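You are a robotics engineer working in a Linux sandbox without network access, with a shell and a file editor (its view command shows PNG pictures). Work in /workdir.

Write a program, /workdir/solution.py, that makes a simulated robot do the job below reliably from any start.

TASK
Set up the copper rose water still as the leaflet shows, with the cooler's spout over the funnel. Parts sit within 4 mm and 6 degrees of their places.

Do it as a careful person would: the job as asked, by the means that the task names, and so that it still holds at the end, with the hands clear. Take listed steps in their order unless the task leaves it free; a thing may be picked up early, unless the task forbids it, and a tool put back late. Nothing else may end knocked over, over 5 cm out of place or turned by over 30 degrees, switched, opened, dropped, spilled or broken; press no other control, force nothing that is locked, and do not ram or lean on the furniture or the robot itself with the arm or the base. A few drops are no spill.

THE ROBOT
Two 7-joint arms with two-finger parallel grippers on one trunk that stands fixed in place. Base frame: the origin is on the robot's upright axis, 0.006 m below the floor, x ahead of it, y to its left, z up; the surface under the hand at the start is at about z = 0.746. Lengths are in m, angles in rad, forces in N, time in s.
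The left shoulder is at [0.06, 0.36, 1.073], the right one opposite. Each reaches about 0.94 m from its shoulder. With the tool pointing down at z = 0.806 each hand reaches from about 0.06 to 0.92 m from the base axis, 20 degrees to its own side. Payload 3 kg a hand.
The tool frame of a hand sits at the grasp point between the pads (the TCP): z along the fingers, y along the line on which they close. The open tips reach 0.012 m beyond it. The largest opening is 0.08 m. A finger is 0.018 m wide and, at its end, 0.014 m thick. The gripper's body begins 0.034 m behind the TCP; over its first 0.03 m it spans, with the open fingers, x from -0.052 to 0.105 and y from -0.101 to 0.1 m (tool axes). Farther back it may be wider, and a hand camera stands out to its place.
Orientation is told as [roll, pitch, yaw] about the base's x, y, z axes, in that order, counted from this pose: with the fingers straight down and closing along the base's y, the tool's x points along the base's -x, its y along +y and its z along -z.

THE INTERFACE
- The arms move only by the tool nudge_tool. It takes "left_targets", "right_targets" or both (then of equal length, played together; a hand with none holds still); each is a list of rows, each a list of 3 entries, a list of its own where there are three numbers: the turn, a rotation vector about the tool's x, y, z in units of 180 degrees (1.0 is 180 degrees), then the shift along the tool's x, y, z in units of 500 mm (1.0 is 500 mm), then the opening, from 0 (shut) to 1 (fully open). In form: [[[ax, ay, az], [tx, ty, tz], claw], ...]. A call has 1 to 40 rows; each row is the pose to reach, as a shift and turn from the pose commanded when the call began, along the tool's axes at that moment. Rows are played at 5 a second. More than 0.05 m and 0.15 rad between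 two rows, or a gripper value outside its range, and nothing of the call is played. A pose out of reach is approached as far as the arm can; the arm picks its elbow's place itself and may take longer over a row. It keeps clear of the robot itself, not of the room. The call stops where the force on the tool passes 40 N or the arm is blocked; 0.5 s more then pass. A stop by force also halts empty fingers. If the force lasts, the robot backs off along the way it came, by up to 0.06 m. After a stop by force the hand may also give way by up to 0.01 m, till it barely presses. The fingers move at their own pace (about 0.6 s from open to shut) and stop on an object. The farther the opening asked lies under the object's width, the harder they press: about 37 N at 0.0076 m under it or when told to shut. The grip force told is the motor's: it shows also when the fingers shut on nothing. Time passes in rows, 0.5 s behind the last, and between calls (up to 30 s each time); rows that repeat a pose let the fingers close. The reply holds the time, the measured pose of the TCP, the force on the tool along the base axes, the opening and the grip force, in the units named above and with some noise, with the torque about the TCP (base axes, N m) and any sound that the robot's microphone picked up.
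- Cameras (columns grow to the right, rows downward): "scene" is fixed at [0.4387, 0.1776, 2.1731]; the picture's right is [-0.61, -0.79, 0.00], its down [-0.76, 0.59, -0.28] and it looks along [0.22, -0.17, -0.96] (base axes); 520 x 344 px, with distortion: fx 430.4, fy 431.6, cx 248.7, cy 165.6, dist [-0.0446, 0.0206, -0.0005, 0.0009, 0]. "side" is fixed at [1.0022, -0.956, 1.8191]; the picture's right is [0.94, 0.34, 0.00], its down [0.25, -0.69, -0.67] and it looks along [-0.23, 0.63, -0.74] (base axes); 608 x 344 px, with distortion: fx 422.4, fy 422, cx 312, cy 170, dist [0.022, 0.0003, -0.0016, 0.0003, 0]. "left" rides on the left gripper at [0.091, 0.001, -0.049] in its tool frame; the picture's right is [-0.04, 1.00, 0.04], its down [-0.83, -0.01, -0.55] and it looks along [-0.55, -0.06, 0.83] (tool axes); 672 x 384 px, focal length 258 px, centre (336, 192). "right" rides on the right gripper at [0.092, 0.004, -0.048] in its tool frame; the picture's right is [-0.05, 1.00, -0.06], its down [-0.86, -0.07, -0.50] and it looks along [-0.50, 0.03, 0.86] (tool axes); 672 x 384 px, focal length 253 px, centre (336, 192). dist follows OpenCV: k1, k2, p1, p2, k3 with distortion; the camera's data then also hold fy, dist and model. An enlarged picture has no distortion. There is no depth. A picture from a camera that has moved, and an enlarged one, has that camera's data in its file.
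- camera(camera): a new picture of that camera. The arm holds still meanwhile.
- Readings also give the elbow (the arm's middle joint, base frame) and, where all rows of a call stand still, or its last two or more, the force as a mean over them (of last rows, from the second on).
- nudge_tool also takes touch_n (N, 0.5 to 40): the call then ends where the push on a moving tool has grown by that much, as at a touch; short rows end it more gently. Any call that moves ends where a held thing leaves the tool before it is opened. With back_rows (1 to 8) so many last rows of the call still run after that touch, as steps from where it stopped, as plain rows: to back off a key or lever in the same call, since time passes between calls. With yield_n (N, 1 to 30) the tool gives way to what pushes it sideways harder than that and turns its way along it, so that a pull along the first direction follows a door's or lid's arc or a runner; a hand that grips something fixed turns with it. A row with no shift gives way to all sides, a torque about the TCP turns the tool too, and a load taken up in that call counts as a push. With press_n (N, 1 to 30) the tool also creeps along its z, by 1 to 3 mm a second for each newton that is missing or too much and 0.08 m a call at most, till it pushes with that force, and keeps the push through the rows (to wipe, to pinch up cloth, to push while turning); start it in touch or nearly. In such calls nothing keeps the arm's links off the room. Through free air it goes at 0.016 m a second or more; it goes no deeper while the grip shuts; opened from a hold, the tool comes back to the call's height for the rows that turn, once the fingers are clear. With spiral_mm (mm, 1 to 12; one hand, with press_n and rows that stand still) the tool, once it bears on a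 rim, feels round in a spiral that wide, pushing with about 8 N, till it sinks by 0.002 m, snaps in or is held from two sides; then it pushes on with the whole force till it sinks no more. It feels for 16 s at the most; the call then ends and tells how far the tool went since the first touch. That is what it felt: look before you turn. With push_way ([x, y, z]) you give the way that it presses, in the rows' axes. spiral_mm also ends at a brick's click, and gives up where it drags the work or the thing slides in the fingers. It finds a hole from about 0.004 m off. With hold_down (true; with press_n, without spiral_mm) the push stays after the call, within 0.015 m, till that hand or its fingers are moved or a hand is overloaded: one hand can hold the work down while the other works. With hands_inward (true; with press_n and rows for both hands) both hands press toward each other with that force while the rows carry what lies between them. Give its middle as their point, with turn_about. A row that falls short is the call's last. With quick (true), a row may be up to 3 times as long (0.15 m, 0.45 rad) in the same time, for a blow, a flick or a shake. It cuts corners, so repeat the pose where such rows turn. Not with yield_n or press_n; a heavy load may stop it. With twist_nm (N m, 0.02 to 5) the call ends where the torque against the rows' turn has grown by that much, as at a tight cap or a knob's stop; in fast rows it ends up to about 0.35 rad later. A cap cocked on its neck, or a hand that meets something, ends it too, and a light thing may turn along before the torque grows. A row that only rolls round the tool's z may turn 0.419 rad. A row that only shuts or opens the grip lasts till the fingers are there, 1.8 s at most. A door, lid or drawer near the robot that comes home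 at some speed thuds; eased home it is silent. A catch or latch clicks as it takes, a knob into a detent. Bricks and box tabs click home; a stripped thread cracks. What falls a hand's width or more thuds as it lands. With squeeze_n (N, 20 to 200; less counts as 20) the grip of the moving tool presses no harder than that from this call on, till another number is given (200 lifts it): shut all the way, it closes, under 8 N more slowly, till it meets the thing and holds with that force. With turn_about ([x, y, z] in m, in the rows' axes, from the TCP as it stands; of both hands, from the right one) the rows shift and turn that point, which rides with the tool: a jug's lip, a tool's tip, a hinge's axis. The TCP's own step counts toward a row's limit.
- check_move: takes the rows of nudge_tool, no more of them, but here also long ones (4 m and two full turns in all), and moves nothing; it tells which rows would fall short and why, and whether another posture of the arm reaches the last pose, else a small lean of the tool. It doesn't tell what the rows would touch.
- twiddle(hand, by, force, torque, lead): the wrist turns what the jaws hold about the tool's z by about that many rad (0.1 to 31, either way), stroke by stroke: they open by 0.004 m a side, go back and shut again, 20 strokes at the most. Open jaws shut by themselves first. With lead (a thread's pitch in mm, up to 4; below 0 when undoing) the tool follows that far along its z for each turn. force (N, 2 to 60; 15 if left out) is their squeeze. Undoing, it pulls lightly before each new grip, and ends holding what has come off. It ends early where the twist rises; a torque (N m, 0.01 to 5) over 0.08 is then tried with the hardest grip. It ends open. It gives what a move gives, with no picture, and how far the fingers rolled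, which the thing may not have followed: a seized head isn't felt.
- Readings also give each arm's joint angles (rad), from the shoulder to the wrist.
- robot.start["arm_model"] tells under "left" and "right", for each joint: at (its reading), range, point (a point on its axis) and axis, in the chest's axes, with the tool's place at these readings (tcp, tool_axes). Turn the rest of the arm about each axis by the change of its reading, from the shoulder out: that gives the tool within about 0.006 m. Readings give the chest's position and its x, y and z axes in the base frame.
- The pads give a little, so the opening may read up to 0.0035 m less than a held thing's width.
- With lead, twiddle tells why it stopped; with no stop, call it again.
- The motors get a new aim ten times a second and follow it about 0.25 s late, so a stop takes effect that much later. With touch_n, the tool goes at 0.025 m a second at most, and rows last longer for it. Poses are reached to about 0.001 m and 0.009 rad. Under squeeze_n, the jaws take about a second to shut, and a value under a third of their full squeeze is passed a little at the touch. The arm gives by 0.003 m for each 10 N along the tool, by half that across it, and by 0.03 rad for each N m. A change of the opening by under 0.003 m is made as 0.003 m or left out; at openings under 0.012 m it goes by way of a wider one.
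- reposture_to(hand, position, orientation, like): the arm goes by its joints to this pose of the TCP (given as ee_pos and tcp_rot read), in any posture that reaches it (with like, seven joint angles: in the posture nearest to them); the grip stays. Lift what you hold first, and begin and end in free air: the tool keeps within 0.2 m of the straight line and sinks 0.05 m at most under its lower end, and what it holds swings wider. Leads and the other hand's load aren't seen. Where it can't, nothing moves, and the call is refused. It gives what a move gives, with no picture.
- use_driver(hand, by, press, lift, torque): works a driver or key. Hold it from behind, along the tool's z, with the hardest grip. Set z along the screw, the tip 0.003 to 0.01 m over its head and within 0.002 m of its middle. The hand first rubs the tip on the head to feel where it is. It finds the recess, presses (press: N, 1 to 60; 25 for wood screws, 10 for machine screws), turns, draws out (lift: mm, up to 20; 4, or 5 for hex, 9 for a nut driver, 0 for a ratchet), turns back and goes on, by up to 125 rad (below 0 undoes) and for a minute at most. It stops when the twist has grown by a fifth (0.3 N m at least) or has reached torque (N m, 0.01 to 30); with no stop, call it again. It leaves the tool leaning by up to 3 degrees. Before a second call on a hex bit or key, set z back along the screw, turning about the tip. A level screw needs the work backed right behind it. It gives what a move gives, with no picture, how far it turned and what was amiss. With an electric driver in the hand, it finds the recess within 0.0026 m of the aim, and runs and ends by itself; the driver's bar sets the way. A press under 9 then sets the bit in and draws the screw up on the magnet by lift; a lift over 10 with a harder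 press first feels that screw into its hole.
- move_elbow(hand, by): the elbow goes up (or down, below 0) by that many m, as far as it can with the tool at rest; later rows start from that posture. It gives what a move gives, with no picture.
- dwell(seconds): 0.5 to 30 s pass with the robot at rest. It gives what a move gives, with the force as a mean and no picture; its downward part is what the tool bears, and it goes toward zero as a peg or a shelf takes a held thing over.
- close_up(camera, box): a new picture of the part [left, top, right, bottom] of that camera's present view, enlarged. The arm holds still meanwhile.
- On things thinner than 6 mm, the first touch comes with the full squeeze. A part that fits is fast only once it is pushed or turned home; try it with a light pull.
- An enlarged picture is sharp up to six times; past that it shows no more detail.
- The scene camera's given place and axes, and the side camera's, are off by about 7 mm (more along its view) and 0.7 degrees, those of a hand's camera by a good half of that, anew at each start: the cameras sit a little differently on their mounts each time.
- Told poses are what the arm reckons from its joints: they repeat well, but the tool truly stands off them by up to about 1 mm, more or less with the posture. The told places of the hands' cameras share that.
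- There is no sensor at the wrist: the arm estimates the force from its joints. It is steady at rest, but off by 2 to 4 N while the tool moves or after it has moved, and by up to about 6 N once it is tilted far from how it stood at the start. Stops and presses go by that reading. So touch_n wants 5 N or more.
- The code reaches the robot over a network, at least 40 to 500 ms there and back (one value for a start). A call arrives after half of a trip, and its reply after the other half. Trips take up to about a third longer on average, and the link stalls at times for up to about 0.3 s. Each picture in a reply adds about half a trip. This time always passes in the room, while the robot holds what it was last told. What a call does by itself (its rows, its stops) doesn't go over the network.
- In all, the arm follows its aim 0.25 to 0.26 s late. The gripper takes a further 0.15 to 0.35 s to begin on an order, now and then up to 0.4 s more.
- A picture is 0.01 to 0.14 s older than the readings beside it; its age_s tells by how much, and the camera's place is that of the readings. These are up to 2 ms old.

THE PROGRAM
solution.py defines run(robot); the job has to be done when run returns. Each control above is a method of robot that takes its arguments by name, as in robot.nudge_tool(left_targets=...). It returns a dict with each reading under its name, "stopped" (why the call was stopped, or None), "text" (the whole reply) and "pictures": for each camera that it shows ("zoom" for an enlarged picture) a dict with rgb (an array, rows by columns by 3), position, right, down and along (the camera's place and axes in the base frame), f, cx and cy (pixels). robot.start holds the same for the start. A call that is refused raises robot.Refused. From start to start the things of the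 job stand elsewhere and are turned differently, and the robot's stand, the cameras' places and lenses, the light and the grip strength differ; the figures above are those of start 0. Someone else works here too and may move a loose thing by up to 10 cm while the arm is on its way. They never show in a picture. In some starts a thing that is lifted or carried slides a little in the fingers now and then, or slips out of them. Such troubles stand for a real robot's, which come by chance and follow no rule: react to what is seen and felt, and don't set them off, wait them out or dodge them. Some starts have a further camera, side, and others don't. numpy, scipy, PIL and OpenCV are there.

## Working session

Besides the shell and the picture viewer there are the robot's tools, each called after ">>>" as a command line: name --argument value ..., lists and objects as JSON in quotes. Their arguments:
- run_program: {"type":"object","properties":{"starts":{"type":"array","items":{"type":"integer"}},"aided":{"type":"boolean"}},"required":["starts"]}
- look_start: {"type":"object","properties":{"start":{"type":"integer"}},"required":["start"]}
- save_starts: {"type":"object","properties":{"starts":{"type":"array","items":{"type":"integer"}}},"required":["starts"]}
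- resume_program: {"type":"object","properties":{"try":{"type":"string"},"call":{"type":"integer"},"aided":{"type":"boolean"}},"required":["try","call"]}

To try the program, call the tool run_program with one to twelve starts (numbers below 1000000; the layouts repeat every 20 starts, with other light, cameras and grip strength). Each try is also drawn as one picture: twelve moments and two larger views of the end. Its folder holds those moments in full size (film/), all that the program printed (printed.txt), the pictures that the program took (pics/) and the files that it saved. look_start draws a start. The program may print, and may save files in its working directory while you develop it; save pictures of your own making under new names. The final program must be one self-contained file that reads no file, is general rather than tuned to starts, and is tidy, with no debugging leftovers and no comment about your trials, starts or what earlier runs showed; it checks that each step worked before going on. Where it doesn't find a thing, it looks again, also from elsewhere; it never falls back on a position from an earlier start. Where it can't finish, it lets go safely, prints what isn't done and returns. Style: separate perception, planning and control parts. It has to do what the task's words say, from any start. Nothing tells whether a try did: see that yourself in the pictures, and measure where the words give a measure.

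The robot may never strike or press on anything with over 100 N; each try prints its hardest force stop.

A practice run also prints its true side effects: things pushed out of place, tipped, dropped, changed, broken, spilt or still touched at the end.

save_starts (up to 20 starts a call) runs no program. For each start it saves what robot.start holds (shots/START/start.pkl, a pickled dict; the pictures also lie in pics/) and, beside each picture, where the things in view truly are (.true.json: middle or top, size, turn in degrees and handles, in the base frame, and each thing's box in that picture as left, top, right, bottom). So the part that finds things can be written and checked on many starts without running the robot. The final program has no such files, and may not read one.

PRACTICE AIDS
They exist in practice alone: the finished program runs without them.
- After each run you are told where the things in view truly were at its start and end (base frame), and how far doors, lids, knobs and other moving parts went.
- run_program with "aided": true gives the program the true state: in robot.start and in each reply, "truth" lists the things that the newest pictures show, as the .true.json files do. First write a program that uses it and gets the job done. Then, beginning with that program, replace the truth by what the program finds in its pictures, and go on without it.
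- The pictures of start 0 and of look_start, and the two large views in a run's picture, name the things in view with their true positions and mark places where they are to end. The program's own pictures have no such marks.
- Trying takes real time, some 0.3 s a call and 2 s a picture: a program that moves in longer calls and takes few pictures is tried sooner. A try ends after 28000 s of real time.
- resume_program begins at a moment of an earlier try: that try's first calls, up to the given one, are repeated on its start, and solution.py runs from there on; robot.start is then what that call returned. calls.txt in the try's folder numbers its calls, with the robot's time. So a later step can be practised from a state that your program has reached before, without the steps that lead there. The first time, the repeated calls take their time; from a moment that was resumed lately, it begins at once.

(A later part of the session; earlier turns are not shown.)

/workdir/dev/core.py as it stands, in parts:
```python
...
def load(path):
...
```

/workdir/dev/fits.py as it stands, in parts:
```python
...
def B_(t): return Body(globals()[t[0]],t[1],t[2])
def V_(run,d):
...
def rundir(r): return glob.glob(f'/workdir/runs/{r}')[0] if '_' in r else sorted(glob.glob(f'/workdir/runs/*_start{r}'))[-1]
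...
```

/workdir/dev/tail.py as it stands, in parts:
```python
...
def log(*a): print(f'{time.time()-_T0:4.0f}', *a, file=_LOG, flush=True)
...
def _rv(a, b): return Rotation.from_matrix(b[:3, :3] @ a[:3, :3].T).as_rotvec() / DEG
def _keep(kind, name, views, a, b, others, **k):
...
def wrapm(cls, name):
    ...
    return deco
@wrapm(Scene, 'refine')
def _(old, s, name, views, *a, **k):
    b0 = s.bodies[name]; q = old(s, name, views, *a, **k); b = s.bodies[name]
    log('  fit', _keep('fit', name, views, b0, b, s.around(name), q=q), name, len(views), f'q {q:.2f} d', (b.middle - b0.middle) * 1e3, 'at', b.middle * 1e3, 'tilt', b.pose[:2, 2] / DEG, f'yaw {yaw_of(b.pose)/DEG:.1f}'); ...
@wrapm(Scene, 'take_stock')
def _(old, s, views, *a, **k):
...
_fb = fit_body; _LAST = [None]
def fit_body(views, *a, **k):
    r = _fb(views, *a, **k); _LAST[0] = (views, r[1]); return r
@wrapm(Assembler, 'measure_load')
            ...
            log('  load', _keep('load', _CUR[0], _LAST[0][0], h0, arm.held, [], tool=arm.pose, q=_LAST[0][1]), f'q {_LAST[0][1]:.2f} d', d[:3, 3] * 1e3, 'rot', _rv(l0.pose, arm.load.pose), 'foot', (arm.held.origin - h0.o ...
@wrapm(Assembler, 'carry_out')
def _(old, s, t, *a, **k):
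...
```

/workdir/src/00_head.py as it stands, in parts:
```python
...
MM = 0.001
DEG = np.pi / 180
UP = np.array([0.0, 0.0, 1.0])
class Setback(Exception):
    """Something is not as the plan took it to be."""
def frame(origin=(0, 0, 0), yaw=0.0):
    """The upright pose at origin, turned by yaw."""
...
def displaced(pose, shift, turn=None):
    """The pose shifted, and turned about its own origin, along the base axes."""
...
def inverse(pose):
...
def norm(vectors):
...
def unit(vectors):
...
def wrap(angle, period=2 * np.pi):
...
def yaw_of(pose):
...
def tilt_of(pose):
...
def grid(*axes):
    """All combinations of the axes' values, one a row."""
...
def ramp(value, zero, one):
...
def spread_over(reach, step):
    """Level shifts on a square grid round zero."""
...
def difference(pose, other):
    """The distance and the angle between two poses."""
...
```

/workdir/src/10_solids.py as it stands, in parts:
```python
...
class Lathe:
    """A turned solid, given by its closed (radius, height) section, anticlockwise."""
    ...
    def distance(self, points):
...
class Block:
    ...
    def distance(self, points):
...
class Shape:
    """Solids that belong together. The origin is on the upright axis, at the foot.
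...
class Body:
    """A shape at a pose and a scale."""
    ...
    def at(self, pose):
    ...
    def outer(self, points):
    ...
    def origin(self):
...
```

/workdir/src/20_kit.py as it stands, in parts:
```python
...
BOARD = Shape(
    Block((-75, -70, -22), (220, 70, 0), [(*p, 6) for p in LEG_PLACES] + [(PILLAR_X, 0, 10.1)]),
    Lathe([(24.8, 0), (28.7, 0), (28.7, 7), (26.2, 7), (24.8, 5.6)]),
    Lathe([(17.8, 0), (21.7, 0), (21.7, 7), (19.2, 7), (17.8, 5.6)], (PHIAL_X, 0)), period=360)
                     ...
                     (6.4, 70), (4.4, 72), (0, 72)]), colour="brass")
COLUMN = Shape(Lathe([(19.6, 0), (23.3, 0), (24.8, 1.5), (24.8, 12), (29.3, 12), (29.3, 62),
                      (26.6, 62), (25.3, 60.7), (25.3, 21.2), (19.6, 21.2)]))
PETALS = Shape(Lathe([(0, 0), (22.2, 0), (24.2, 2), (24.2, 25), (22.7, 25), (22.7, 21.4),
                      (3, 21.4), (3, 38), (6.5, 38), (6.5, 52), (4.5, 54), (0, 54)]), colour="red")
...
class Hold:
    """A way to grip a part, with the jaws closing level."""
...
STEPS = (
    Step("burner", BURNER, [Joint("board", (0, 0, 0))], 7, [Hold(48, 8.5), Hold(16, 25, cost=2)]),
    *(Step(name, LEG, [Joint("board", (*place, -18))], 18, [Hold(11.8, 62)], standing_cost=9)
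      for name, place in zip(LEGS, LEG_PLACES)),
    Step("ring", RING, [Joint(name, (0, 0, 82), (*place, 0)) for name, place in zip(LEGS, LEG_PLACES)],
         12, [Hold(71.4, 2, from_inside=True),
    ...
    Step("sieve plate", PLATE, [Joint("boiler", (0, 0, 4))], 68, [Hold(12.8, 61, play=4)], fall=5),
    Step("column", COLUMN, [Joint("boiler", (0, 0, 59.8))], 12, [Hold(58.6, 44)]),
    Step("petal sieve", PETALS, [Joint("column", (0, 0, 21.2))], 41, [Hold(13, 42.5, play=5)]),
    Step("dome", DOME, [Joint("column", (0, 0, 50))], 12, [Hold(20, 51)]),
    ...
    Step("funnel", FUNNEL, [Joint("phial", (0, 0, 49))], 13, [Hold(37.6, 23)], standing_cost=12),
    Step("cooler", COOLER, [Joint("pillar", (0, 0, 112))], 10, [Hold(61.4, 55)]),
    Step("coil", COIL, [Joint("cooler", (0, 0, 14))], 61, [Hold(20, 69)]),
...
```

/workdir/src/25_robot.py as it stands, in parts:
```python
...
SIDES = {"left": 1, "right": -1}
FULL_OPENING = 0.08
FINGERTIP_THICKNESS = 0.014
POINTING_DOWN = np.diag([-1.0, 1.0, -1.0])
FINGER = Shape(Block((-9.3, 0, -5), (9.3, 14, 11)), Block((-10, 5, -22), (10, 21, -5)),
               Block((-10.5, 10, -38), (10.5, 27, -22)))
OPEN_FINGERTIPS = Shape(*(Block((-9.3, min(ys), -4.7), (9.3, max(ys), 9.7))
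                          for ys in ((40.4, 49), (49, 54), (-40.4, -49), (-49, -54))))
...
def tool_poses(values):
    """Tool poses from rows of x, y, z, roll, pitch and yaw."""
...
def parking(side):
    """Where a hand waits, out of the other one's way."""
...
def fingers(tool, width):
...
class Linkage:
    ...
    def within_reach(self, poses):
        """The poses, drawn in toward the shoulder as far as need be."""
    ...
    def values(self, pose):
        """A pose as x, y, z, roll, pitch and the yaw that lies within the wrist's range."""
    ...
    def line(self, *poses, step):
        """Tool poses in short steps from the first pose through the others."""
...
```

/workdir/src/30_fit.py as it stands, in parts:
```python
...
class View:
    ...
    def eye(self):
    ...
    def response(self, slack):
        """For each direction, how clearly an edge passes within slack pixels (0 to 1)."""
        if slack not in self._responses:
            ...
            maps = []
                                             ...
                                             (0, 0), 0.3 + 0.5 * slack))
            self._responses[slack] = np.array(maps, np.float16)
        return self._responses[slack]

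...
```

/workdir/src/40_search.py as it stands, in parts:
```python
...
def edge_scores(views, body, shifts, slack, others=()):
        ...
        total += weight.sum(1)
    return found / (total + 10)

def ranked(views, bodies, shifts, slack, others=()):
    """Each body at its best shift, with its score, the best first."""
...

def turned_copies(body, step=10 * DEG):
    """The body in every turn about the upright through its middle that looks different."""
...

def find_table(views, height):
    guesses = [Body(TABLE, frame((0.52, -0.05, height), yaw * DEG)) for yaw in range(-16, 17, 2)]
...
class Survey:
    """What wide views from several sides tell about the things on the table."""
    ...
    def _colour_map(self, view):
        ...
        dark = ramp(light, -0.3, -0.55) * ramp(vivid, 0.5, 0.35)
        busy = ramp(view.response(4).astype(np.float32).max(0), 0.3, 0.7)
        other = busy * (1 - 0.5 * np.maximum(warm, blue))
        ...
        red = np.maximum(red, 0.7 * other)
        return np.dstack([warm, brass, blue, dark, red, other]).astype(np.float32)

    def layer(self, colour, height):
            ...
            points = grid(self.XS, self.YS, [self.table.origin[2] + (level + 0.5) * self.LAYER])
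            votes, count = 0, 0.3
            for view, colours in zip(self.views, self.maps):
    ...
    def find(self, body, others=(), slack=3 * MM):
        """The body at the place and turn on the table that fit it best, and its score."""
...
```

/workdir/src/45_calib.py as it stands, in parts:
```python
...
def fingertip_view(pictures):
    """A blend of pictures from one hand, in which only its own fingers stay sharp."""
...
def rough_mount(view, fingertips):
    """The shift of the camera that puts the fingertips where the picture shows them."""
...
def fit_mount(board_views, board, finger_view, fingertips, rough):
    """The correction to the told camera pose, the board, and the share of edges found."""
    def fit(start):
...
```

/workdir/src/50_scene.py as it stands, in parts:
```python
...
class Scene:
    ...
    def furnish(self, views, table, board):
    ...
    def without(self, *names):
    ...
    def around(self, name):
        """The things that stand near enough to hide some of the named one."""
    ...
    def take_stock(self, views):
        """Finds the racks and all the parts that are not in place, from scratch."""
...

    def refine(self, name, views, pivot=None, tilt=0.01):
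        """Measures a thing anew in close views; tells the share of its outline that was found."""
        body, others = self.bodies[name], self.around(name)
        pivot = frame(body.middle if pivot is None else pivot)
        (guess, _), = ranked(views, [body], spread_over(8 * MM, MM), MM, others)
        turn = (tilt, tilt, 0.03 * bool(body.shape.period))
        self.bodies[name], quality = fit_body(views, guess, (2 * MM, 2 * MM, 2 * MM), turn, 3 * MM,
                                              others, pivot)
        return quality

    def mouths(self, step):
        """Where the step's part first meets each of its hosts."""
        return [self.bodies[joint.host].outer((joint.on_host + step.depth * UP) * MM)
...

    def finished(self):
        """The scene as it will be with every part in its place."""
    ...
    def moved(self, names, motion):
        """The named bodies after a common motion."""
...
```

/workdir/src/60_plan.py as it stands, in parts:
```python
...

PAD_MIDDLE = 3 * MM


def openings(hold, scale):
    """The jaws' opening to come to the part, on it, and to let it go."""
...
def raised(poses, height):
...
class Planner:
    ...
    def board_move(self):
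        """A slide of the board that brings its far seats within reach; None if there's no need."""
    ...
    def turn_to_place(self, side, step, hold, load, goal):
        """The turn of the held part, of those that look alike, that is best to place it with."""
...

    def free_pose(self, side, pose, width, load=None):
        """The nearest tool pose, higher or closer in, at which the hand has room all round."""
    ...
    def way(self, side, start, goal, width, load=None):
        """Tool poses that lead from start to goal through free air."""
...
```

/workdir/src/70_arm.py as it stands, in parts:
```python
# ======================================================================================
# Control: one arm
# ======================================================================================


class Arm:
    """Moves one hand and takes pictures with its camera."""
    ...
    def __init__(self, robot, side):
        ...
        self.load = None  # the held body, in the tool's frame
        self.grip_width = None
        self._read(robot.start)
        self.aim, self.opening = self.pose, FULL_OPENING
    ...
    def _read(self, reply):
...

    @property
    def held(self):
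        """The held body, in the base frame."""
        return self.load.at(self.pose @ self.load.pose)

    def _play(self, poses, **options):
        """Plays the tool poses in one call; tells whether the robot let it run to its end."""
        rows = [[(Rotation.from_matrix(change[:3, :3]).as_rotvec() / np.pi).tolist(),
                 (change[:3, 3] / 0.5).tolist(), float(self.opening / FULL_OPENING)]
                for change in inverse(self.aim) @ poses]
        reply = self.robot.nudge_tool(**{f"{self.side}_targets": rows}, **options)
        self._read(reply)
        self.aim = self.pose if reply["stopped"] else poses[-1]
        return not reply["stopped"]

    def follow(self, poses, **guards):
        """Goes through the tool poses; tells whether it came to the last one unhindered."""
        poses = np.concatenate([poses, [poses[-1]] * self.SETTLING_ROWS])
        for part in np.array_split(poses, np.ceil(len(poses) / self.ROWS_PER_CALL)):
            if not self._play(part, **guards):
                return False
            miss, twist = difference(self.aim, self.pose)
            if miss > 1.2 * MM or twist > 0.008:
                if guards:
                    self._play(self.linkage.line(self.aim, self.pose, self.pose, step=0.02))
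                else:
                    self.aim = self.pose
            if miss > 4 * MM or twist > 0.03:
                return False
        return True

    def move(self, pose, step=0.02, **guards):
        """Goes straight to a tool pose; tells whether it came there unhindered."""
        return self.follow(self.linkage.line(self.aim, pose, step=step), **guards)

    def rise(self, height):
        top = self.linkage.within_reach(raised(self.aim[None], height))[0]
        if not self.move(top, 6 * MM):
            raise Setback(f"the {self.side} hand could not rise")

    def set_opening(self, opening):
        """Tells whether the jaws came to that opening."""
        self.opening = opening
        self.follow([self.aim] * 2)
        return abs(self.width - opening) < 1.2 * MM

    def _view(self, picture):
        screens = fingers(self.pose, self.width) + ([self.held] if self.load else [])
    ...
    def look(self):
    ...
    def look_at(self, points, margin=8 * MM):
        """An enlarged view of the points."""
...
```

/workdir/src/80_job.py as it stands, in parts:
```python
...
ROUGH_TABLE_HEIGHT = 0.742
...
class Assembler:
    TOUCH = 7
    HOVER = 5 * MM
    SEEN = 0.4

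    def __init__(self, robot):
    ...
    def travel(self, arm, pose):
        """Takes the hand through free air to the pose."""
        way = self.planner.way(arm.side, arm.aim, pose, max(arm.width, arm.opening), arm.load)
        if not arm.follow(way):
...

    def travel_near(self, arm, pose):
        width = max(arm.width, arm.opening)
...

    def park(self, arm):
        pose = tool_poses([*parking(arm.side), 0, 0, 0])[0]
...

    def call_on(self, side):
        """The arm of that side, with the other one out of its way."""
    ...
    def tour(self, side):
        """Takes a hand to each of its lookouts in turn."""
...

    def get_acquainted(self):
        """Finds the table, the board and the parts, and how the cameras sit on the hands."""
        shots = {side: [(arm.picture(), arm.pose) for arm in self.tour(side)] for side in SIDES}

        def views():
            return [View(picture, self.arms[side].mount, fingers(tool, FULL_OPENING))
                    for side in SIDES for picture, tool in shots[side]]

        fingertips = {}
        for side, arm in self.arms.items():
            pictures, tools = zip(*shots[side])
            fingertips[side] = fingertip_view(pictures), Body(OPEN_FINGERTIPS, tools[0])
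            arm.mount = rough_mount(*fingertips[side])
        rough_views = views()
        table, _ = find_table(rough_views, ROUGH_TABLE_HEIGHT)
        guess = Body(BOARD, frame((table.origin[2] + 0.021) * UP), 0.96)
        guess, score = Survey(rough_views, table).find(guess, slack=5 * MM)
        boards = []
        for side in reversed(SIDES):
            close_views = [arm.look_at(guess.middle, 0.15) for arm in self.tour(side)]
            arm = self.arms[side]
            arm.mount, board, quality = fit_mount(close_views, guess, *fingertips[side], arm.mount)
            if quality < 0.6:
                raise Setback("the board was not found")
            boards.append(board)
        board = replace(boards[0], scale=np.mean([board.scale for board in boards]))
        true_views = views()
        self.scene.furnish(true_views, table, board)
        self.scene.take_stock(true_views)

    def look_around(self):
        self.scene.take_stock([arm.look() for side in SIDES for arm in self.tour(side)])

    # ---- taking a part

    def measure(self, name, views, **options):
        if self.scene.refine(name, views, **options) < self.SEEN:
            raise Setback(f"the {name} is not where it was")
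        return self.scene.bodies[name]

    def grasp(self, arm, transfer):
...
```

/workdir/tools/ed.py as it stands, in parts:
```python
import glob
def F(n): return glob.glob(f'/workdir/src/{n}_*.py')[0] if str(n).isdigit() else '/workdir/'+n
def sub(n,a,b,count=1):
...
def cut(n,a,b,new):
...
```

```bash
cd /workdir && for s in 1 2; do awk '/^ *[0-9]+ ==/{printf "\n%s %s:", $3,$4} / mv c/{for(i=1;i<=NF;i++) if($i=="w") printf " %s",$(i+1)}' runs/016_start$s/log.txt | tail -n +2; done; grep -E "load #" runs/016_start[12]/log.txt | cut -c24-150
```

```text
burner right: 80.1 33.6 33.6 33.6 33.6 14.8 14.8 14.8 14.8 14.8 14.8 14.8 14.8 25.8 25.8 25.8
first leg: 29.7 29.7 29.7 29.7 29.7 11.2 11.2 11.2 11.2 11.2 11.2 11.2 11.5 21.3 21.3 21.3
second leg: 29.4 29.4 29.4 29.4 29.4 29.4 11.8 11.8 11.8 11.8 11.8 11.8 11.8 11.8 11.8 21.8 21.8 21.8
third leg: 29.7 29.7 29.7 29.7 29.7 11.5 11.8 11.8 11.8 11.8 11.8 11.8 21.8 21.8 21.8
ring left: 21.8 21.8 27.2 27.2 27.2 27.2 45.1 45.1 45.1 45.1 45.1 45.1 45.1 32.8 32.8 32.8
boiler left: 75.6 75.6 75.6 58.0 58.0 58.0 58.0 58.0 58.0 58.0 68.0 68.0 68.0
sieve plate: 68.0 68.0 30.8 30.8 30.8 30.8 11.8 11.8 11.8 11.8 11.8 11.8 11.8 11.8 11.8 11.8 16.8 16.8 16.8
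column left: 16.8 16.8 75.9 75.9 75.9 75.9 75.9 75.9 75.9 75.9 57.7 57.7 57.4 57.4 57.4 57.4 57.4 57.4 57.4 57.4 57.4burner right: 80.0 64.0 64.0 64.0 64.0 64.0 45.3 45.3 45.3 45.3 45.3 45.3 45.3 56.3 56.3 56.3
first leg: 29.3 29.3 29.3 29.3 29.3 10.9 10.9 10.9 10.9 10.9 10.9 10.9 10.9 10.9 21.0 21.0 21.0
second leg: 21.0 21.0 29.8 29.8 29.8 29.8 29.8 29.8 29.8 10.6 10.6 10.6 10.6 10.6 10.7 10.7 21.8 21.8 21.8
third leg: 21.8 21.8 29.0 29.0 29.0 29.0 11.5 11.5 11.5 11.5 11.5 11.5 11.5 21.4 21.4 21.4
ring left: 21.4 21.4 24.6 24.6 24.6 24.6 43.7 43.7 43.7 43.7 43.7 43.7 43.7 30.7 30.7 30.7
boiler left: 74.2 74.2 74.2 74.2 56.2 56.2 56.2 56.2 56.2 56.2 56.2 66.1 66.1 66.1
sieve plate: 30.1 30.1 30.1 30.1 30.1 30.1 11.2 11.2 11.2 11.2 11.2 11.2 11.2 11.2 11.2 16.2 16.2 16.2
column left: 74.9 74.9 74.9 74.9 74.9: 286   load #4 q 0.94 d [ 0.1 -0.2 -0.2] rot [ 0.   0.1 -0. ] foot [ 0.2 -0.2  0.3] tilt [ 0.2 -0.1]
: 301   load #6 q 0.94 d [ 0.2  0.4 -0.2] rot [0.1 0.  0. ] foot [ 0.2 -0.3  0.2] tilt [-0.3 -0.1]
: 334   load #11 q 0.91 d [-0.  -0.3 -0.2] rot [-0.4 -0.8 -0.2] foot [0.6 1.  0.2] tilt [ 0.5 -0.3]
: 352   load #13 q 0.93 d [ 0.2 -0.3 -0.2] rot [ 0.2 -0.   0.1] foot [-0.1  0.5  0.3] tilt [ 0.3 -0.1]
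: 385   load #18 q 0.94 d [ 0.2  0.6 -0. ] rot [-0.1 -0.8 -0. ] foot [ 0.8 -0.8  0. ] tilt [-0.1 -0. ]
: 405   load #20 q 0.92 d [0.2 0.  0.1] rot [-0.1 -0.2 -0. ] foot [-0.  -0.1 -0. ] tilt [0.2 0.3]
: 435   load #25 q 0.92 d [ 0.3 -0.4  0. ] rot [-0.2 -0.8 -0. ] foot [0.7 0.2 0. ] tilt [ 0.1 -0.5]
: 447   load #27 q 0.93 d [-0.3 -0.2 -0. ] rot [ 0.  -0.1 -0. ] foot [-0.   0.5 -0. ] tilt [-0. -0.]
: 481   load #32 q 0.89 d [-0.2 -0.2 -0.3] rot [0. 0. 0.] foot [-0.1  0.4  0.2] tilt [ 0.3 -0. ]
: 490   load #36 q 0.86 d [ 0.2 -0.4  0.1] rot [ 0.1 -0.4 -0. ] foot [ 0.3  0.3 -0. ] tilt [ 0.4 -0.3]
: 515   load #41 q 0.86 d [ 0.2 -0.3 -0.4] rot [-0.2  0.  -0.1] foot [-0.  -0.   0.5] tilt [0.1 0.3]
: 529   load #43 q 0.81 d [ 0.4 -0.1  0.3] rot [-0.  -0.1  0. ] foot [ 0.4  0.  -0. ] tilt [ 0.1 -0.1]
: 565   load #48 q 0.91 d [ 0.  -0.3  0. ] rot [-0.   0.1 -0. ] foot [-0.2 -0.2 -0. ] tilt [ 0.1 -0.1]
: 579   load #50 q 0.92 d [-0. -0.  0.] rot [-0.1 -0.  -0. ] foot [-0.  -0.1 -0. ] tilt [0.1 0.1]
: 620   load #55 q 0.79 d [ 1.3 -2.5 -0.6] rot [0.4 0.2 0. ] foot [ 2.8 -1.   1.2] tilt [-0.9 -1. ]
: 644   load #57 q 0.57 d [ 0.7 -0.3  0.3] rot [ 0.5 -0.9  0.3] foot [0.3 0.9 0.1] tilt [ 0.2 -1. ]
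: 662   load #58 q 0.55 d [0.5 0.  0.2] rot [-0.3 -1.2 -0.2] foot [-0.8 -0.   0. ] tilt [ 1.8 -0.1]
: 278   load #4 q 0.93 d [ 0.3 -0.3 -0.2] rot [ 0.  0. -0.] foot [0.1 0.4 0.3] tilt [0.1 0.1]
: 289   load #6 q 0.94 d [0.3 0.1 0.1] rot [ 0.1 -0.1  0. ] foot [0.3 0.  0. ] tilt [ 0.2 -0.1]
: 322   load #11 q 0.92 d [0.4 0.2 0.3] rot [ 0.1 -0.8  0.1] foot [ 0.2 -0.4 -0.1] tilt [0.3 0.1]
: 344   load #13 q 0.90 d [ 0.   0.3 -0.4] rot [-0.1 -0.  -0.1] foot [-0.1 -0.5  0.4] tilt [-0.2  0.2]
: 381   load #18 q 0.95 d [-0.1 -0.3 -0.2] rot [ 0.  -0.5 -0. ] foot [-0.4 -0.6  0.1] tilt [ 0.2 -0.1]
: 392   load #20 q 0.84 d [ 0.1  0.3 -0.2] rot [-0.  0.  0.] foot [ 0.  -0.4  0.2] tilt [-0.  -0.2]
: 425   load #25 q 0.94 d [0.1 0.4 0.2] rot [-0.3 -0.5  0. ] foot [-1.   0.2 -0.2] tilt [0.4 0.1]
: 438   load #27 q 0.90 d [ 0.2  0.1 -0. ] rot [-0.   0.1  0. ] foot [-0.4 -0.1  0. ] tilt [ 0.2 -0.1]
: 469   load #32 q 0.90 d [0.8 0.5 0. ] rot [-0.  -0.4 -0. ] foot [ 0.6 -0.5  0.3] tilt [1.1 0.1]
: 478   load #36 q 0.87 d [-0.2  0.   0.2] rot [-0.1 -0.1 -0.1] foot [-0.1 -0.1 -0.3] tilt [0.1 0.1]
: 504   load #41 q 0.80 d [-0.1  0.2  0.1] rot [-0.1 -0.1 -0. ] foot [ 0.1 -0.2 -0.2] tilt [ 0.1 -0.1]
: 517   load #43 q 0.73 d [ 0.3 -0.1 -0.1] rot [-0.1  0.2 -0.1] foot [ 0.3 -0.3  0.2] tilt [-0.1  0.3]
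: 548   load #48 q 0.87 d [ 0.2  0.8 -0.4] rot [0.8 0.1 0.5] foot [ 0.  -0.4  0.5] tilt [-0.4  0.8]
: 563   load #50 q 0.89 d [ 0.3  0.3 -0.2] rot [ 0.  -0.2  0. ] foot [-0.2 -0.3  0.3] tilt [0.1 0.1]
```

```bash
cd /workdir && PYTHONPATH=tools python - <<'EOF'
from ed import *
cut('20','COLUMN = ','PETALS = ','''COLUMN = Shape(Lathe([(20.9, 0), (23.3, 0), (24.8, 1.5), (24.8, 12), (29.3, 12), (29.3, 50.5),
                      (30, 52.5), (30, 55.5), (29.3, 57.5), (29.3, 62), (26.5, 62), (25.3, 60.8),
                      (25.3, 22), (18.8, 22), (18.8, 12), (20.9, 12)]))
''')
sub('20','(0, 0, 21.2))], 41','(0, 0, 22))], 40')
sub('20','[Hold(58.6, 44)]','[Hold(58.6, 34), Hold(58.6, 44, cost=1)]')
sub('20','[Hold(61.4, 55)]','[Hold(61.4, 46), Hold(61.4, 55, cost=1)]')
sub('20','Hold(11.8, 62)','Hold(11.8, 57)')
sub('30','np.array(maps, np.float16)','np.uint8(255 * np.array(maps))')
sub('30','(0 to 1)."""','(0 to 255)."""')
sub('40','return found / (total + 10)','return found / 255 / (total + 10)')
sub('40','ramp(view.response(4).astype(np.float32).max(0), 0.3, 0.7)','ramp(view.response(4).max(0) / 255, 0.3, 0.7)')
sub('40','red, other]).astype(np.float32)','red, other]).astype(np.float16)')
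sub('40','votes, count = 0, 0.3','votes, count = np.zeros((len(points), len(self.COLOURS)), np.float32), 0.3')
sub('40','def find_table(','''def find_in_hand(view, body, tool):
    """A held body that may have slid or swung between the pads, and the share of it found."""
    pivot = tool @ frame(PAD_MIDDLE * UP)
    pivot = frame(pivot[:3, 3], np.arctan2(-tool[0, 1], tool[1, 1]))
    swings = [body.at(pivot @ displaced(np.eye(4), 0, (0, angle * DEG, 0)) @ inverse(pivot) @ body.pose)
              for angle in (0, -3, 3, -6, 6, -10, 10, -15, 15)]
    slides = grid(np.arange(-4, 5), [0], np.arange(-32, 6)) * MM @ pivot[:3, :3].T
    guesses = [guess for guess, _ in ranked([view], swings, slides, MM)[:2]]
    turn = (0.006, 0.02, 0.02 if shows_turn(body) else 0)
    fits = [fit_body([view], guess, (MM, MM, MM), turn, 2 * MM, pivot=pivot) for guess in (body, *guesses)]
    return max(fits, key=lambda fit: fit[1] + 0.02 * (fit is fits[0]))


def find_table(''')
sub('40','''def turned_copies(''','''def shows_turn(body):
    """Whether the body looks different when it is turned about the upright."""
    return bool(body.shape.period) or abs(body.pose[2, 2]) < 0.99


def turned_copies(''')
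sub('60','PAD_MIDDLE = 3 * MM\n\n\n','')
sub('60','# ======================================================================================\n\ndef openings','# ======================================================================================\n\n\ndef openings')
sub('25','FINGERTIP_THICKNESS = 0.014\n','FINGERTIP_THICKNESS = 0.014\nPAD_MIDDLE = 0.003\n')
sub('50','0.03 * bool(body.shape.period))','0.03 if shows_turn(body) else 0)')
sub('50','''    def finished(self):''','''    def seated(self, step):
        """Whether the step's part is where it belongs."""
        part = self.bodies[step.name]
        turn = yaw_of(part.pose) - yaw_of(self.goal(step))
        twist = wrap(turn, step.shape.period) if step.shape.period else 0
        ideal = part.at(self.goal(step) @ frame(yaw=turn - twist))
        return norm(part.middle - ideal.middle) < 3 * MM and max(tilt_of(part.pose), abs(twist)) < 4 * DEG

    def finished(self):''')
sub('60','''    def free_pose(self''','''    def lift(self, part):
        """How far a part must rise to be well clear of what it stands in or by."""
        heights = np.arange(0, 0.1, 5 * MM)
        points = part.outer(part.shape.filling) + heights[:, None, None] * UP
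        room = np.min([body.distance(points).min(1) for body in self.scene.without()], 0)
        return heights[room < 4 * MM].max(initial=0) + 0.03

    def free_pose(self''')
cut('70','    def _play(','    def move(','''    @property
    def empty(self):
        """Whether the jaws have come to the opening asked, with nothing in their way."""
        return abs(self.width - self.opening) < 1.2 * MM

    def _play(self, poses, **options):
        """Plays the tool poses in one call; tells whether the hand came to the last one."""
        rows = [[(Rotation.from_matrix(change[:3, :3]).as_rotvec() / np.pi).tolist(),
                 (change[:3, 3] / 0.5).tolist(), float(self.opening / FULL_OPENING)]
                for change in inverse(self.aim) @ poses]
        reply = self.robot.nudge_tool(**{f"{self.side}_targets": rows}, **options)
        self._read(reply)
        self.aim = self.pose if reply["stopped"] else poses[-1]
        return not reply["stopped"] and self._near_aim(5 * MM)

    def _near_aim(self, tolerance):
        miss, twist = difference(self.aim, self.pose)
        return max(miss, 0.12 * twist) < tolerance

    def follow(self, poses, **guards):
        """Goes through the tool poses; tells whether it came to the last one unhindered."""
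        poses = np.concatenate([poses, [poses[-1]] * self.SETTLING_ROWS])
        parts = np.array_split(poses, np.ceil(len(poses) / self.ROWS_PER_CALL))
        if all(self._play(part, **guards) for part in parts):
            return True
        if norm(self.force) > 5 and not self._near_aim(MM):
            self._play(self.linkage.line(self.aim, self.pose, step=0.02))
        self.aim = self.pose
        return False

    def fly(self, poses):
        """Goes through tool poses in free air, and makes good what the hand ends off by."""
        if not self.follow(poses):
            raise Setback(f"the {self.side} hand was stopped on its way")
        if not self._near_aim(1.2 * MM):
            self.aim = self.pose
            self.follow(poses[-1:])

''')
cut('70','    def rise(','    def _view(','''    def rise(self, height):
        top = self.linkage.within_reach(raised(self.aim[None], height))[0]
        self.fly(self.linkage.line(self.aim, top, step=6 * MM))

    def set_opening(self, opening):
        self.opening = opening
        self.follow([self.aim] * 2)

''')
sub('70','        self.grip_width = None\n','')
cut('80','    def get_acquainted',None,'''    def get_acquainted(self):
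        """Finds the table, the board and the parts, and how the cameras sit on the hands."""
        views, fingertips = {}, {}
        for side, arm in self.arms.items():
            pictures, tools = zip(*[(arm.picture(), arm.pose) for _ in self.tour(side)])
            fingertips[side] = fingertip_view(pictures), Body(OPEN_FINGERTIPS, tools[0])
            arm.mount = rough_mount(*fingertips[side])
            views[side] = [View(picture, arm.mount, fingers(tool, FULL_OPENING))
                           for picture, tool in zip(pictures, tools)]
        all_views = sum(views.values(), [])
        table, _ = find_table(all_views, ROUGH_TABLE_HEIGHT)
        guess = Body(BOARD, frame((table.origin[2] + 0.021) * UP), 0.96)
        guess, _ = Survey(all_views, table).find(guess, slack=5 * MM)
        boards = []
        for side, arm in reversed(self.arms.items()):
            close_views = [arm.look_at(guess.middle, 0.15) for _ in self.tour(side)]
            arm.mount, board, quality = fit_mount(close_views, guess, *fingertips[side], arm.mount)
            if quality < 0.6:
                raise Setback("the board was not found")
            boards.append(board)
            for view in views[side]:
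                view.pose = view.told @ arm.mount
        board = replace(boards[0], scale=np.mean([board.scale for board in boards]))
        self.scene.furnish(all_views, table, board)
        self.scene.take_stock(all_views)

    def look_around(self):
        self.scene.take_stock([arm.look() for side in SIDES for arm in self.tour(side)])

    # ---- taking a part

    def measure(self, name, views, **options):
        if self.scene.refine(name, views, **options) < self.SEEN:
            raise Setback(f"the {name} is not where it was")
        return self.scene.bodies[name]

    def grasp(self, arm, transfer):
        name, hold = transfer.step.name, transfer.hold
        wide, width, _ = openings(hold, self.scene.scale)
        arm.opening, part = wide, self.scene.bodies[name]
        self.travel_near(arm, raised(part.pose @ transfer.grip, 0.1))
        for height in (0.05, 0, 0):
            part = self.measure(name, [arm.look_at(part.corners)], tilt=0)
            target = raised(part.pose @ transfer.grip, height)
            if difference(arm.aim, target)[0] > 0.6 * MM and not arm.move(target, 5 * MM, touch_n=10):
                raise Setback(f"the hand met something on its way down to the {name}")
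        arm.set_opening(width + 0.01 if hold.from_inside else 0.0)
        if abs(arm.width - width) > 5 * MM:
            arm.set_opening(wide)
            raise Setback(f"the fingers missed the {name}")
        arm.load = self.scene.bodies.pop(name).at(inverse(arm.pose) @ part.pose)

    def measure_load(self, arm, name):
        """Sees how the part sits in the fingers."""
        if arm.empty:
            raise Setback(f"the {name} slipped out of the fingers")
        points = arm.held.outer(arm.load.shape.filling)
        view = arm.look_at([points, points - 0.015 * UP])
        view.screens = fingers(arm.pose, arm.width)
        held, quality = find_in_hand(view, arm.held, arm.pose)
        if quality < self.SEEN:
            raise Setback(f"the {name} was not made out in the fingers")
        arm.load = held.at(inverse(arm.pose) @ held.pose)

    # ---- placing a part

    def measure_hosts(self, arm, step, hover):
        """Looks at the part's seat past the load from two sides."""
        views = []
        back = -unit(hover[:3, 0] * (1 - UP))
        for aside in (-1, 1):
            self.travel_near(arm, displaced(hover, 0.04 * (back + aside * hover[:3, 1])))
            views.append(arm.look_at(self.scene.mouths(step), 0.05))
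        for joint, mouth in zip(step.joints, self.scene.mouths(step)):
            self.measure(joint.host, views, pivot=mouth)

    def lower(self, arm, name, goal, depth, fall=0):
        """Brings the held part down to the goal, or to the fall over it; tells whether it got there."""
        def tool_at(height):
            return raised(goal @ inverse(arm.load.pose), height)

        self.travel(arm, arm.linkage.within_reach(tool_at(depth + self.HOVER)[None])[0])
        self.measure_load(arm, name)
        if arm.move(tool_at(depth + 4 * MM), 4 * MM, touch_n=self.TOUCH):
            for push in (self.TOUCH, 2 * self.TOUCH):
                arm.move(tool_at(fall or -7 * MM), 2 * MM, touch_n=push)
                if arm.empty or arm.held.origin[2] - goal[2, 3] < fall + 2.5 * MM:
                    return True
        arm.rise(goal[2, 3] + depth + self.HOVER - arm.held.origin[2])
        return False

    def set_down(self, arm, transfer):
        step, in_place = transfer.step, transfer.spot is None
        goal = self.scene.goal(step) if in_place else transfer.spot
        depth, fall = np.array([step.depth, step.fall]) * MM * self.scene.scale * in_place
        for _ in range(3):
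            self.measure_load(arm, step.name)
            turn = self.planner.turn_to_place(arm.side, step, transfer.hold, arm.load, goal)
            if in_place:
                tool = goal @ turn @ inverse(arm.load.pose)
                self.measure_hosts(arm, step, raised(tool, depth + self.HOVER))
                goal = self.scene.goal(step)
            if self.lower(arm, step.name, goal @ turn, depth, fall):
                return goal @ turn
        raise Setback(f"the {step.name} does not go into its seat")

    def let_go(self, arm, transfer, pose):
        """Opens the jaws, leaves the part and sees how it came to rest near the pose."""
        name, gripping = transfer.step.name, arm.opening
        for _ in range(4):
            arm.set_opening(openings(transfer.hold, self.scene.scale)[2])
            if arm.empty:
                break
            arm.set_opening(gripping)
            arm.rise(3 * MM)
        part = self.scene.bodies[name] = arm.load.at(pose)
        arm.load = None
        views = [arm.look_at(part.corners)]
        arm.rise(0.04)
        self.travel_near(arm, raised(arm.aim, 0.03))
        views.append(arm.look_at(part.corners))
        if transfer.sliding:
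            turns = [part.at(part.pose @ frame(yaw=yaw * DEG)) for yaw in range(-14, 15)]
            self.scene.bodies[name] = ranked(views, turns, spread_over(8 * MM, 2 * MM), 2 * MM)[0][0]
        self.measure(name, views, tilt=0.03)

    def slide(self, arm, transfer):
        """Draws the held thing over the table to its spot; returns how far it got."""
        start = arm.held.pose
        arm.move(transfer.spot @ inverse(arm.load.pose), 2 * MM, touch_n=15)
        others = set(transfer.sliding) - {transfer.step.name}
        self.scene.bodies.update(self.scene.moved(others, arm.held.pose @ inverse(start)))
        return arm.held.pose

    def carry_out(self, transfer):
        """Makes the transfer. After a setback, a part that is still held goes back."""
        arm = self.call_on(transfer.side)
        self.grasp(arm, transfer)
        if transfer.sliding:
            self.let_go(arm, transfer, self.slide(arm, transfer))
            return
        source, lift = arm.held.pose, self.planner.lift(arm.held)
        try:
            arm.rise(lift)
            pose = self.set_down(arm, transfer)
        except Setback:
            if not arm.empty:
                self.lower(arm, transfer.step.name, source, lift - self.HOVER)
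                self.let_go(arm, transfer, source)
            raise
        self.let_go(arm, transfer, pose)

    # ---- the whole job

    def withdraw(self):
        """Takes the hands up and out of whatever they were at."""
        for arm in self.arms.values():
            if arm.empty:
                arm.load = None
            if not self.parked(arm):
                arm.rise(0.05)

    def advance(self, step):
        """Makes one move toward getting the step done."""
        if step.name not in self.scene.bodies:
            raise Setback(f"the {step.name} was not found")
        transfer = self.planner.transfer(step)
        if np.isinf(transfer.cost):
            raise Setback(f"no hand can bring the {step.name} to its place")
        self.carry_out(transfer)

    def install(self, step):
        for _ in range(self.TRIES):
            try:
                self.advance(step)
            except Setback as setback:
                print(f"Looking again, since {setback}.")
                self.withdraw()
                self.look_around()
            if step.name in self.scene.bodies and self.scene.seated(step):
                self.scene.installed.append(step.name)
                return
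        raise Setback(f"the {step.name} could not be put in its place")


def run(robot):
    assembler = Assembler(robot)
    try:
        assembler.get_acquainted()
        slide = assembler.planner.board_move()
        if slide:
            assembler.carry_out(slide)
        for step in STEPS:
            assembler.install(step)
        for arm in assembler.arms.values():
            assembler.park(arm)
    except Setback as setback:
        print("Not done:", setback)
''')
sub('80','    HOVER = 5 * MM\n','    HOVER = 25 * MM\n    TRIES = 4\n')
cut('80','        way = self.planner.way','    def travel_near','''        arm.fly(self.planner.way(arm.side, arm.aim, pose, max(arm.width, arm.opening), arm.load))

''')
cut('80','    def park(','    def call_on','''    @staticmethod
    def parked(arm):
        return norm(arm.pose[:3, 3] - parking(arm.side)) < 0.01

    def park(self, arm):
        if not self.parked(arm):
            self.travel(arm, tool_poses([*parking(arm.side), 0, 0, 0])[0])

''')
# refine keeps the old pose when nothing was seen
cut('50','    def refine(','    def mouths','''    def refine(self, name, views, pivot=None, tilt=0.01):
        """Measures a thing anew in close views; tells whether it was seen."""
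        body, others = self.bodies[name], self.around(name)
        pivot = frame(body.middle if pivot is None else pivot)
        (guess, _), = ranked(views, [body], spread_over(8 * MM, MM), MM, others)
        turn = (tilt, tilt, 0.03 if shows_turn(body) else 0)
        body, quality = fit_body(views, guess, (2 * MM, 2 * MM, 1.5 * MM), turn, 3 * MM, others, pivot)
        if quality > SEEN:
            self.bodies[name] = body
        return quality > SEEN

''')
sub('80','        if self.scene.refine(name, views, **options) < self.SEEN:','        if not self.scene.refine(name, views, **options):')
sub('80','    SEEN = 0.4\n','')
sub('80','self.SEEN','SEEN')
sub('30','''# ======================================================================================


class View''','''# ======================================================================================

SEEN = 0.45  # the share of a body's outline that must be found to trust its fit


class View''')
# debug tail
cut('dev/tail.py',"@wrapm(Scene, 'refine')","@wrapm(Scene, 'take_stock')","""@wrapm(Scene, 'refine')
def _(old, s, name, views, *a, **k):
    b0 = s.bodies[name]; r = old(s, name, views, *a, **k); _, q, b = _LAST[0]
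    log('  fit', _keep('fit', name, views, b0, b, s.around(name), q=q), name, len(views), f'q {q:.2f} d', (b.middle - b0.middle) * 1e3, 'at', b.middle * 1e3, 'tilt', b.pose[:2, 2] / DEG, f'yaw {yaw_of(b.pose)/DEG:.1f}'); return r
""")
cut('dev/tail.py',"    r = _fb(views","@wrapm(Assembler, 'carry_out')","""    r = _fb(views, *a, **k); _LAST[0] = (views, r[1], r[0]); return r
_fh = find_in_hand
def find_in_hand(view, h0, tool, *a, **k):
    h, q = _fh(view, h0, tool, *a, **k); d = (h.origin - h0.origin) * 1e3
    log('  load', _keep('load', _CUR[0], [view], h0, h, [], tool=tool, q=q), f'q {q:.2f}', 'rot', _rv(h0.pose, h.pose), 'foot', d, 'tilt', h.pose[:2, 2] / DEG, f'NOTE {_CUR[0]} slid' if norm(d) > 2.5 else ''); return h, q
""")
EOF
cat > dev/t2.py <<'EOF'
from fits import *
import time
for st,ids in ((1,(55,57,58,11,13,32,36,41,43,48,50)),(4,(11,))):
    run=rundir(str(st)); F,T=fits(run)
    for i in ids:
        f=F[i]; v=V_(run,f['views'][0]); a=B_(f['a']); t=time.time()
        b,q=find_in_hand(v,a,f['tool']); print(st,i,f['name'],f"{f['q']:.2f}->{q:.2f}",(b.origin-a.origin)*1e3,b.middle*1e3,b.pose[:2,2]/DEG,f'{time.time()-t:.1f}s')
EOF
cd dev && python t2.py
```

```text
1 55 column 0.79->0.89 [ 2.26 -1.37  0.95] [645.77 279.59 815.16] [0.03 0.02] 0.2s
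1 57 column 0.57->0.87 [ 1.49  0.24 -7.36] [826.71 -60.89 930.92] [-1.95  0.5 ] 0.2s
1 58 column 0.55->0.87 [-1.42  0.57 -7.42] [824.52 -61.87 931.54] [1.14 0.13] 0.2s
1 11 first leg 0.91->0.91 [0.61 1.   0.31] [ 621.11 -368.76  834.28] [ 0.49 -0.33] 0.1s
1 13 first leg 0.93->0.93 [-0.05  0.52  0.51] [874.57 -76.25 821.55] [ 0.34 -0.05] 0.1s
1 32 ring 0.89->0.89 [-0.14  0.35  0.21] [854.36 105.21 788.47] [ 0.24 -0.03] 0.2s
1 36 ring 0.86->0.86 [ 0.32  0.25 -0.03] [824.79 -54.06 855.46] [ 0.4  -0.29] 0.2s
1 41 boiler 0.86->0.86 [-0.03  0.    0.47] [895.7  288.65 819.01] [0.09 0.23] 0.2s
1 43 boiler 0.81->0.81 [ 0.38  0.01 -0.03] [826.95 -61.93 884.77] [ 0.14 -0.1 ] 0.2s
1 48 sieve plate 0.91->0.91 [-0.18 -0.21 -0.04] [653.87 -36.19 818.82] [ 0.13 -0.09] 0.1s
1 50 sieve plate 0.92->0.92 [-0.04 -0.09 -0.02] [825.22 -61.54 943.81] [0.11 0.06] 0.1s
4 11 first leg 0.73->0.89 [  0.63   0.34 -16.2 ] [ 576.64 -397.98  812.34] [-0.33 -1.74] 0.1s
```

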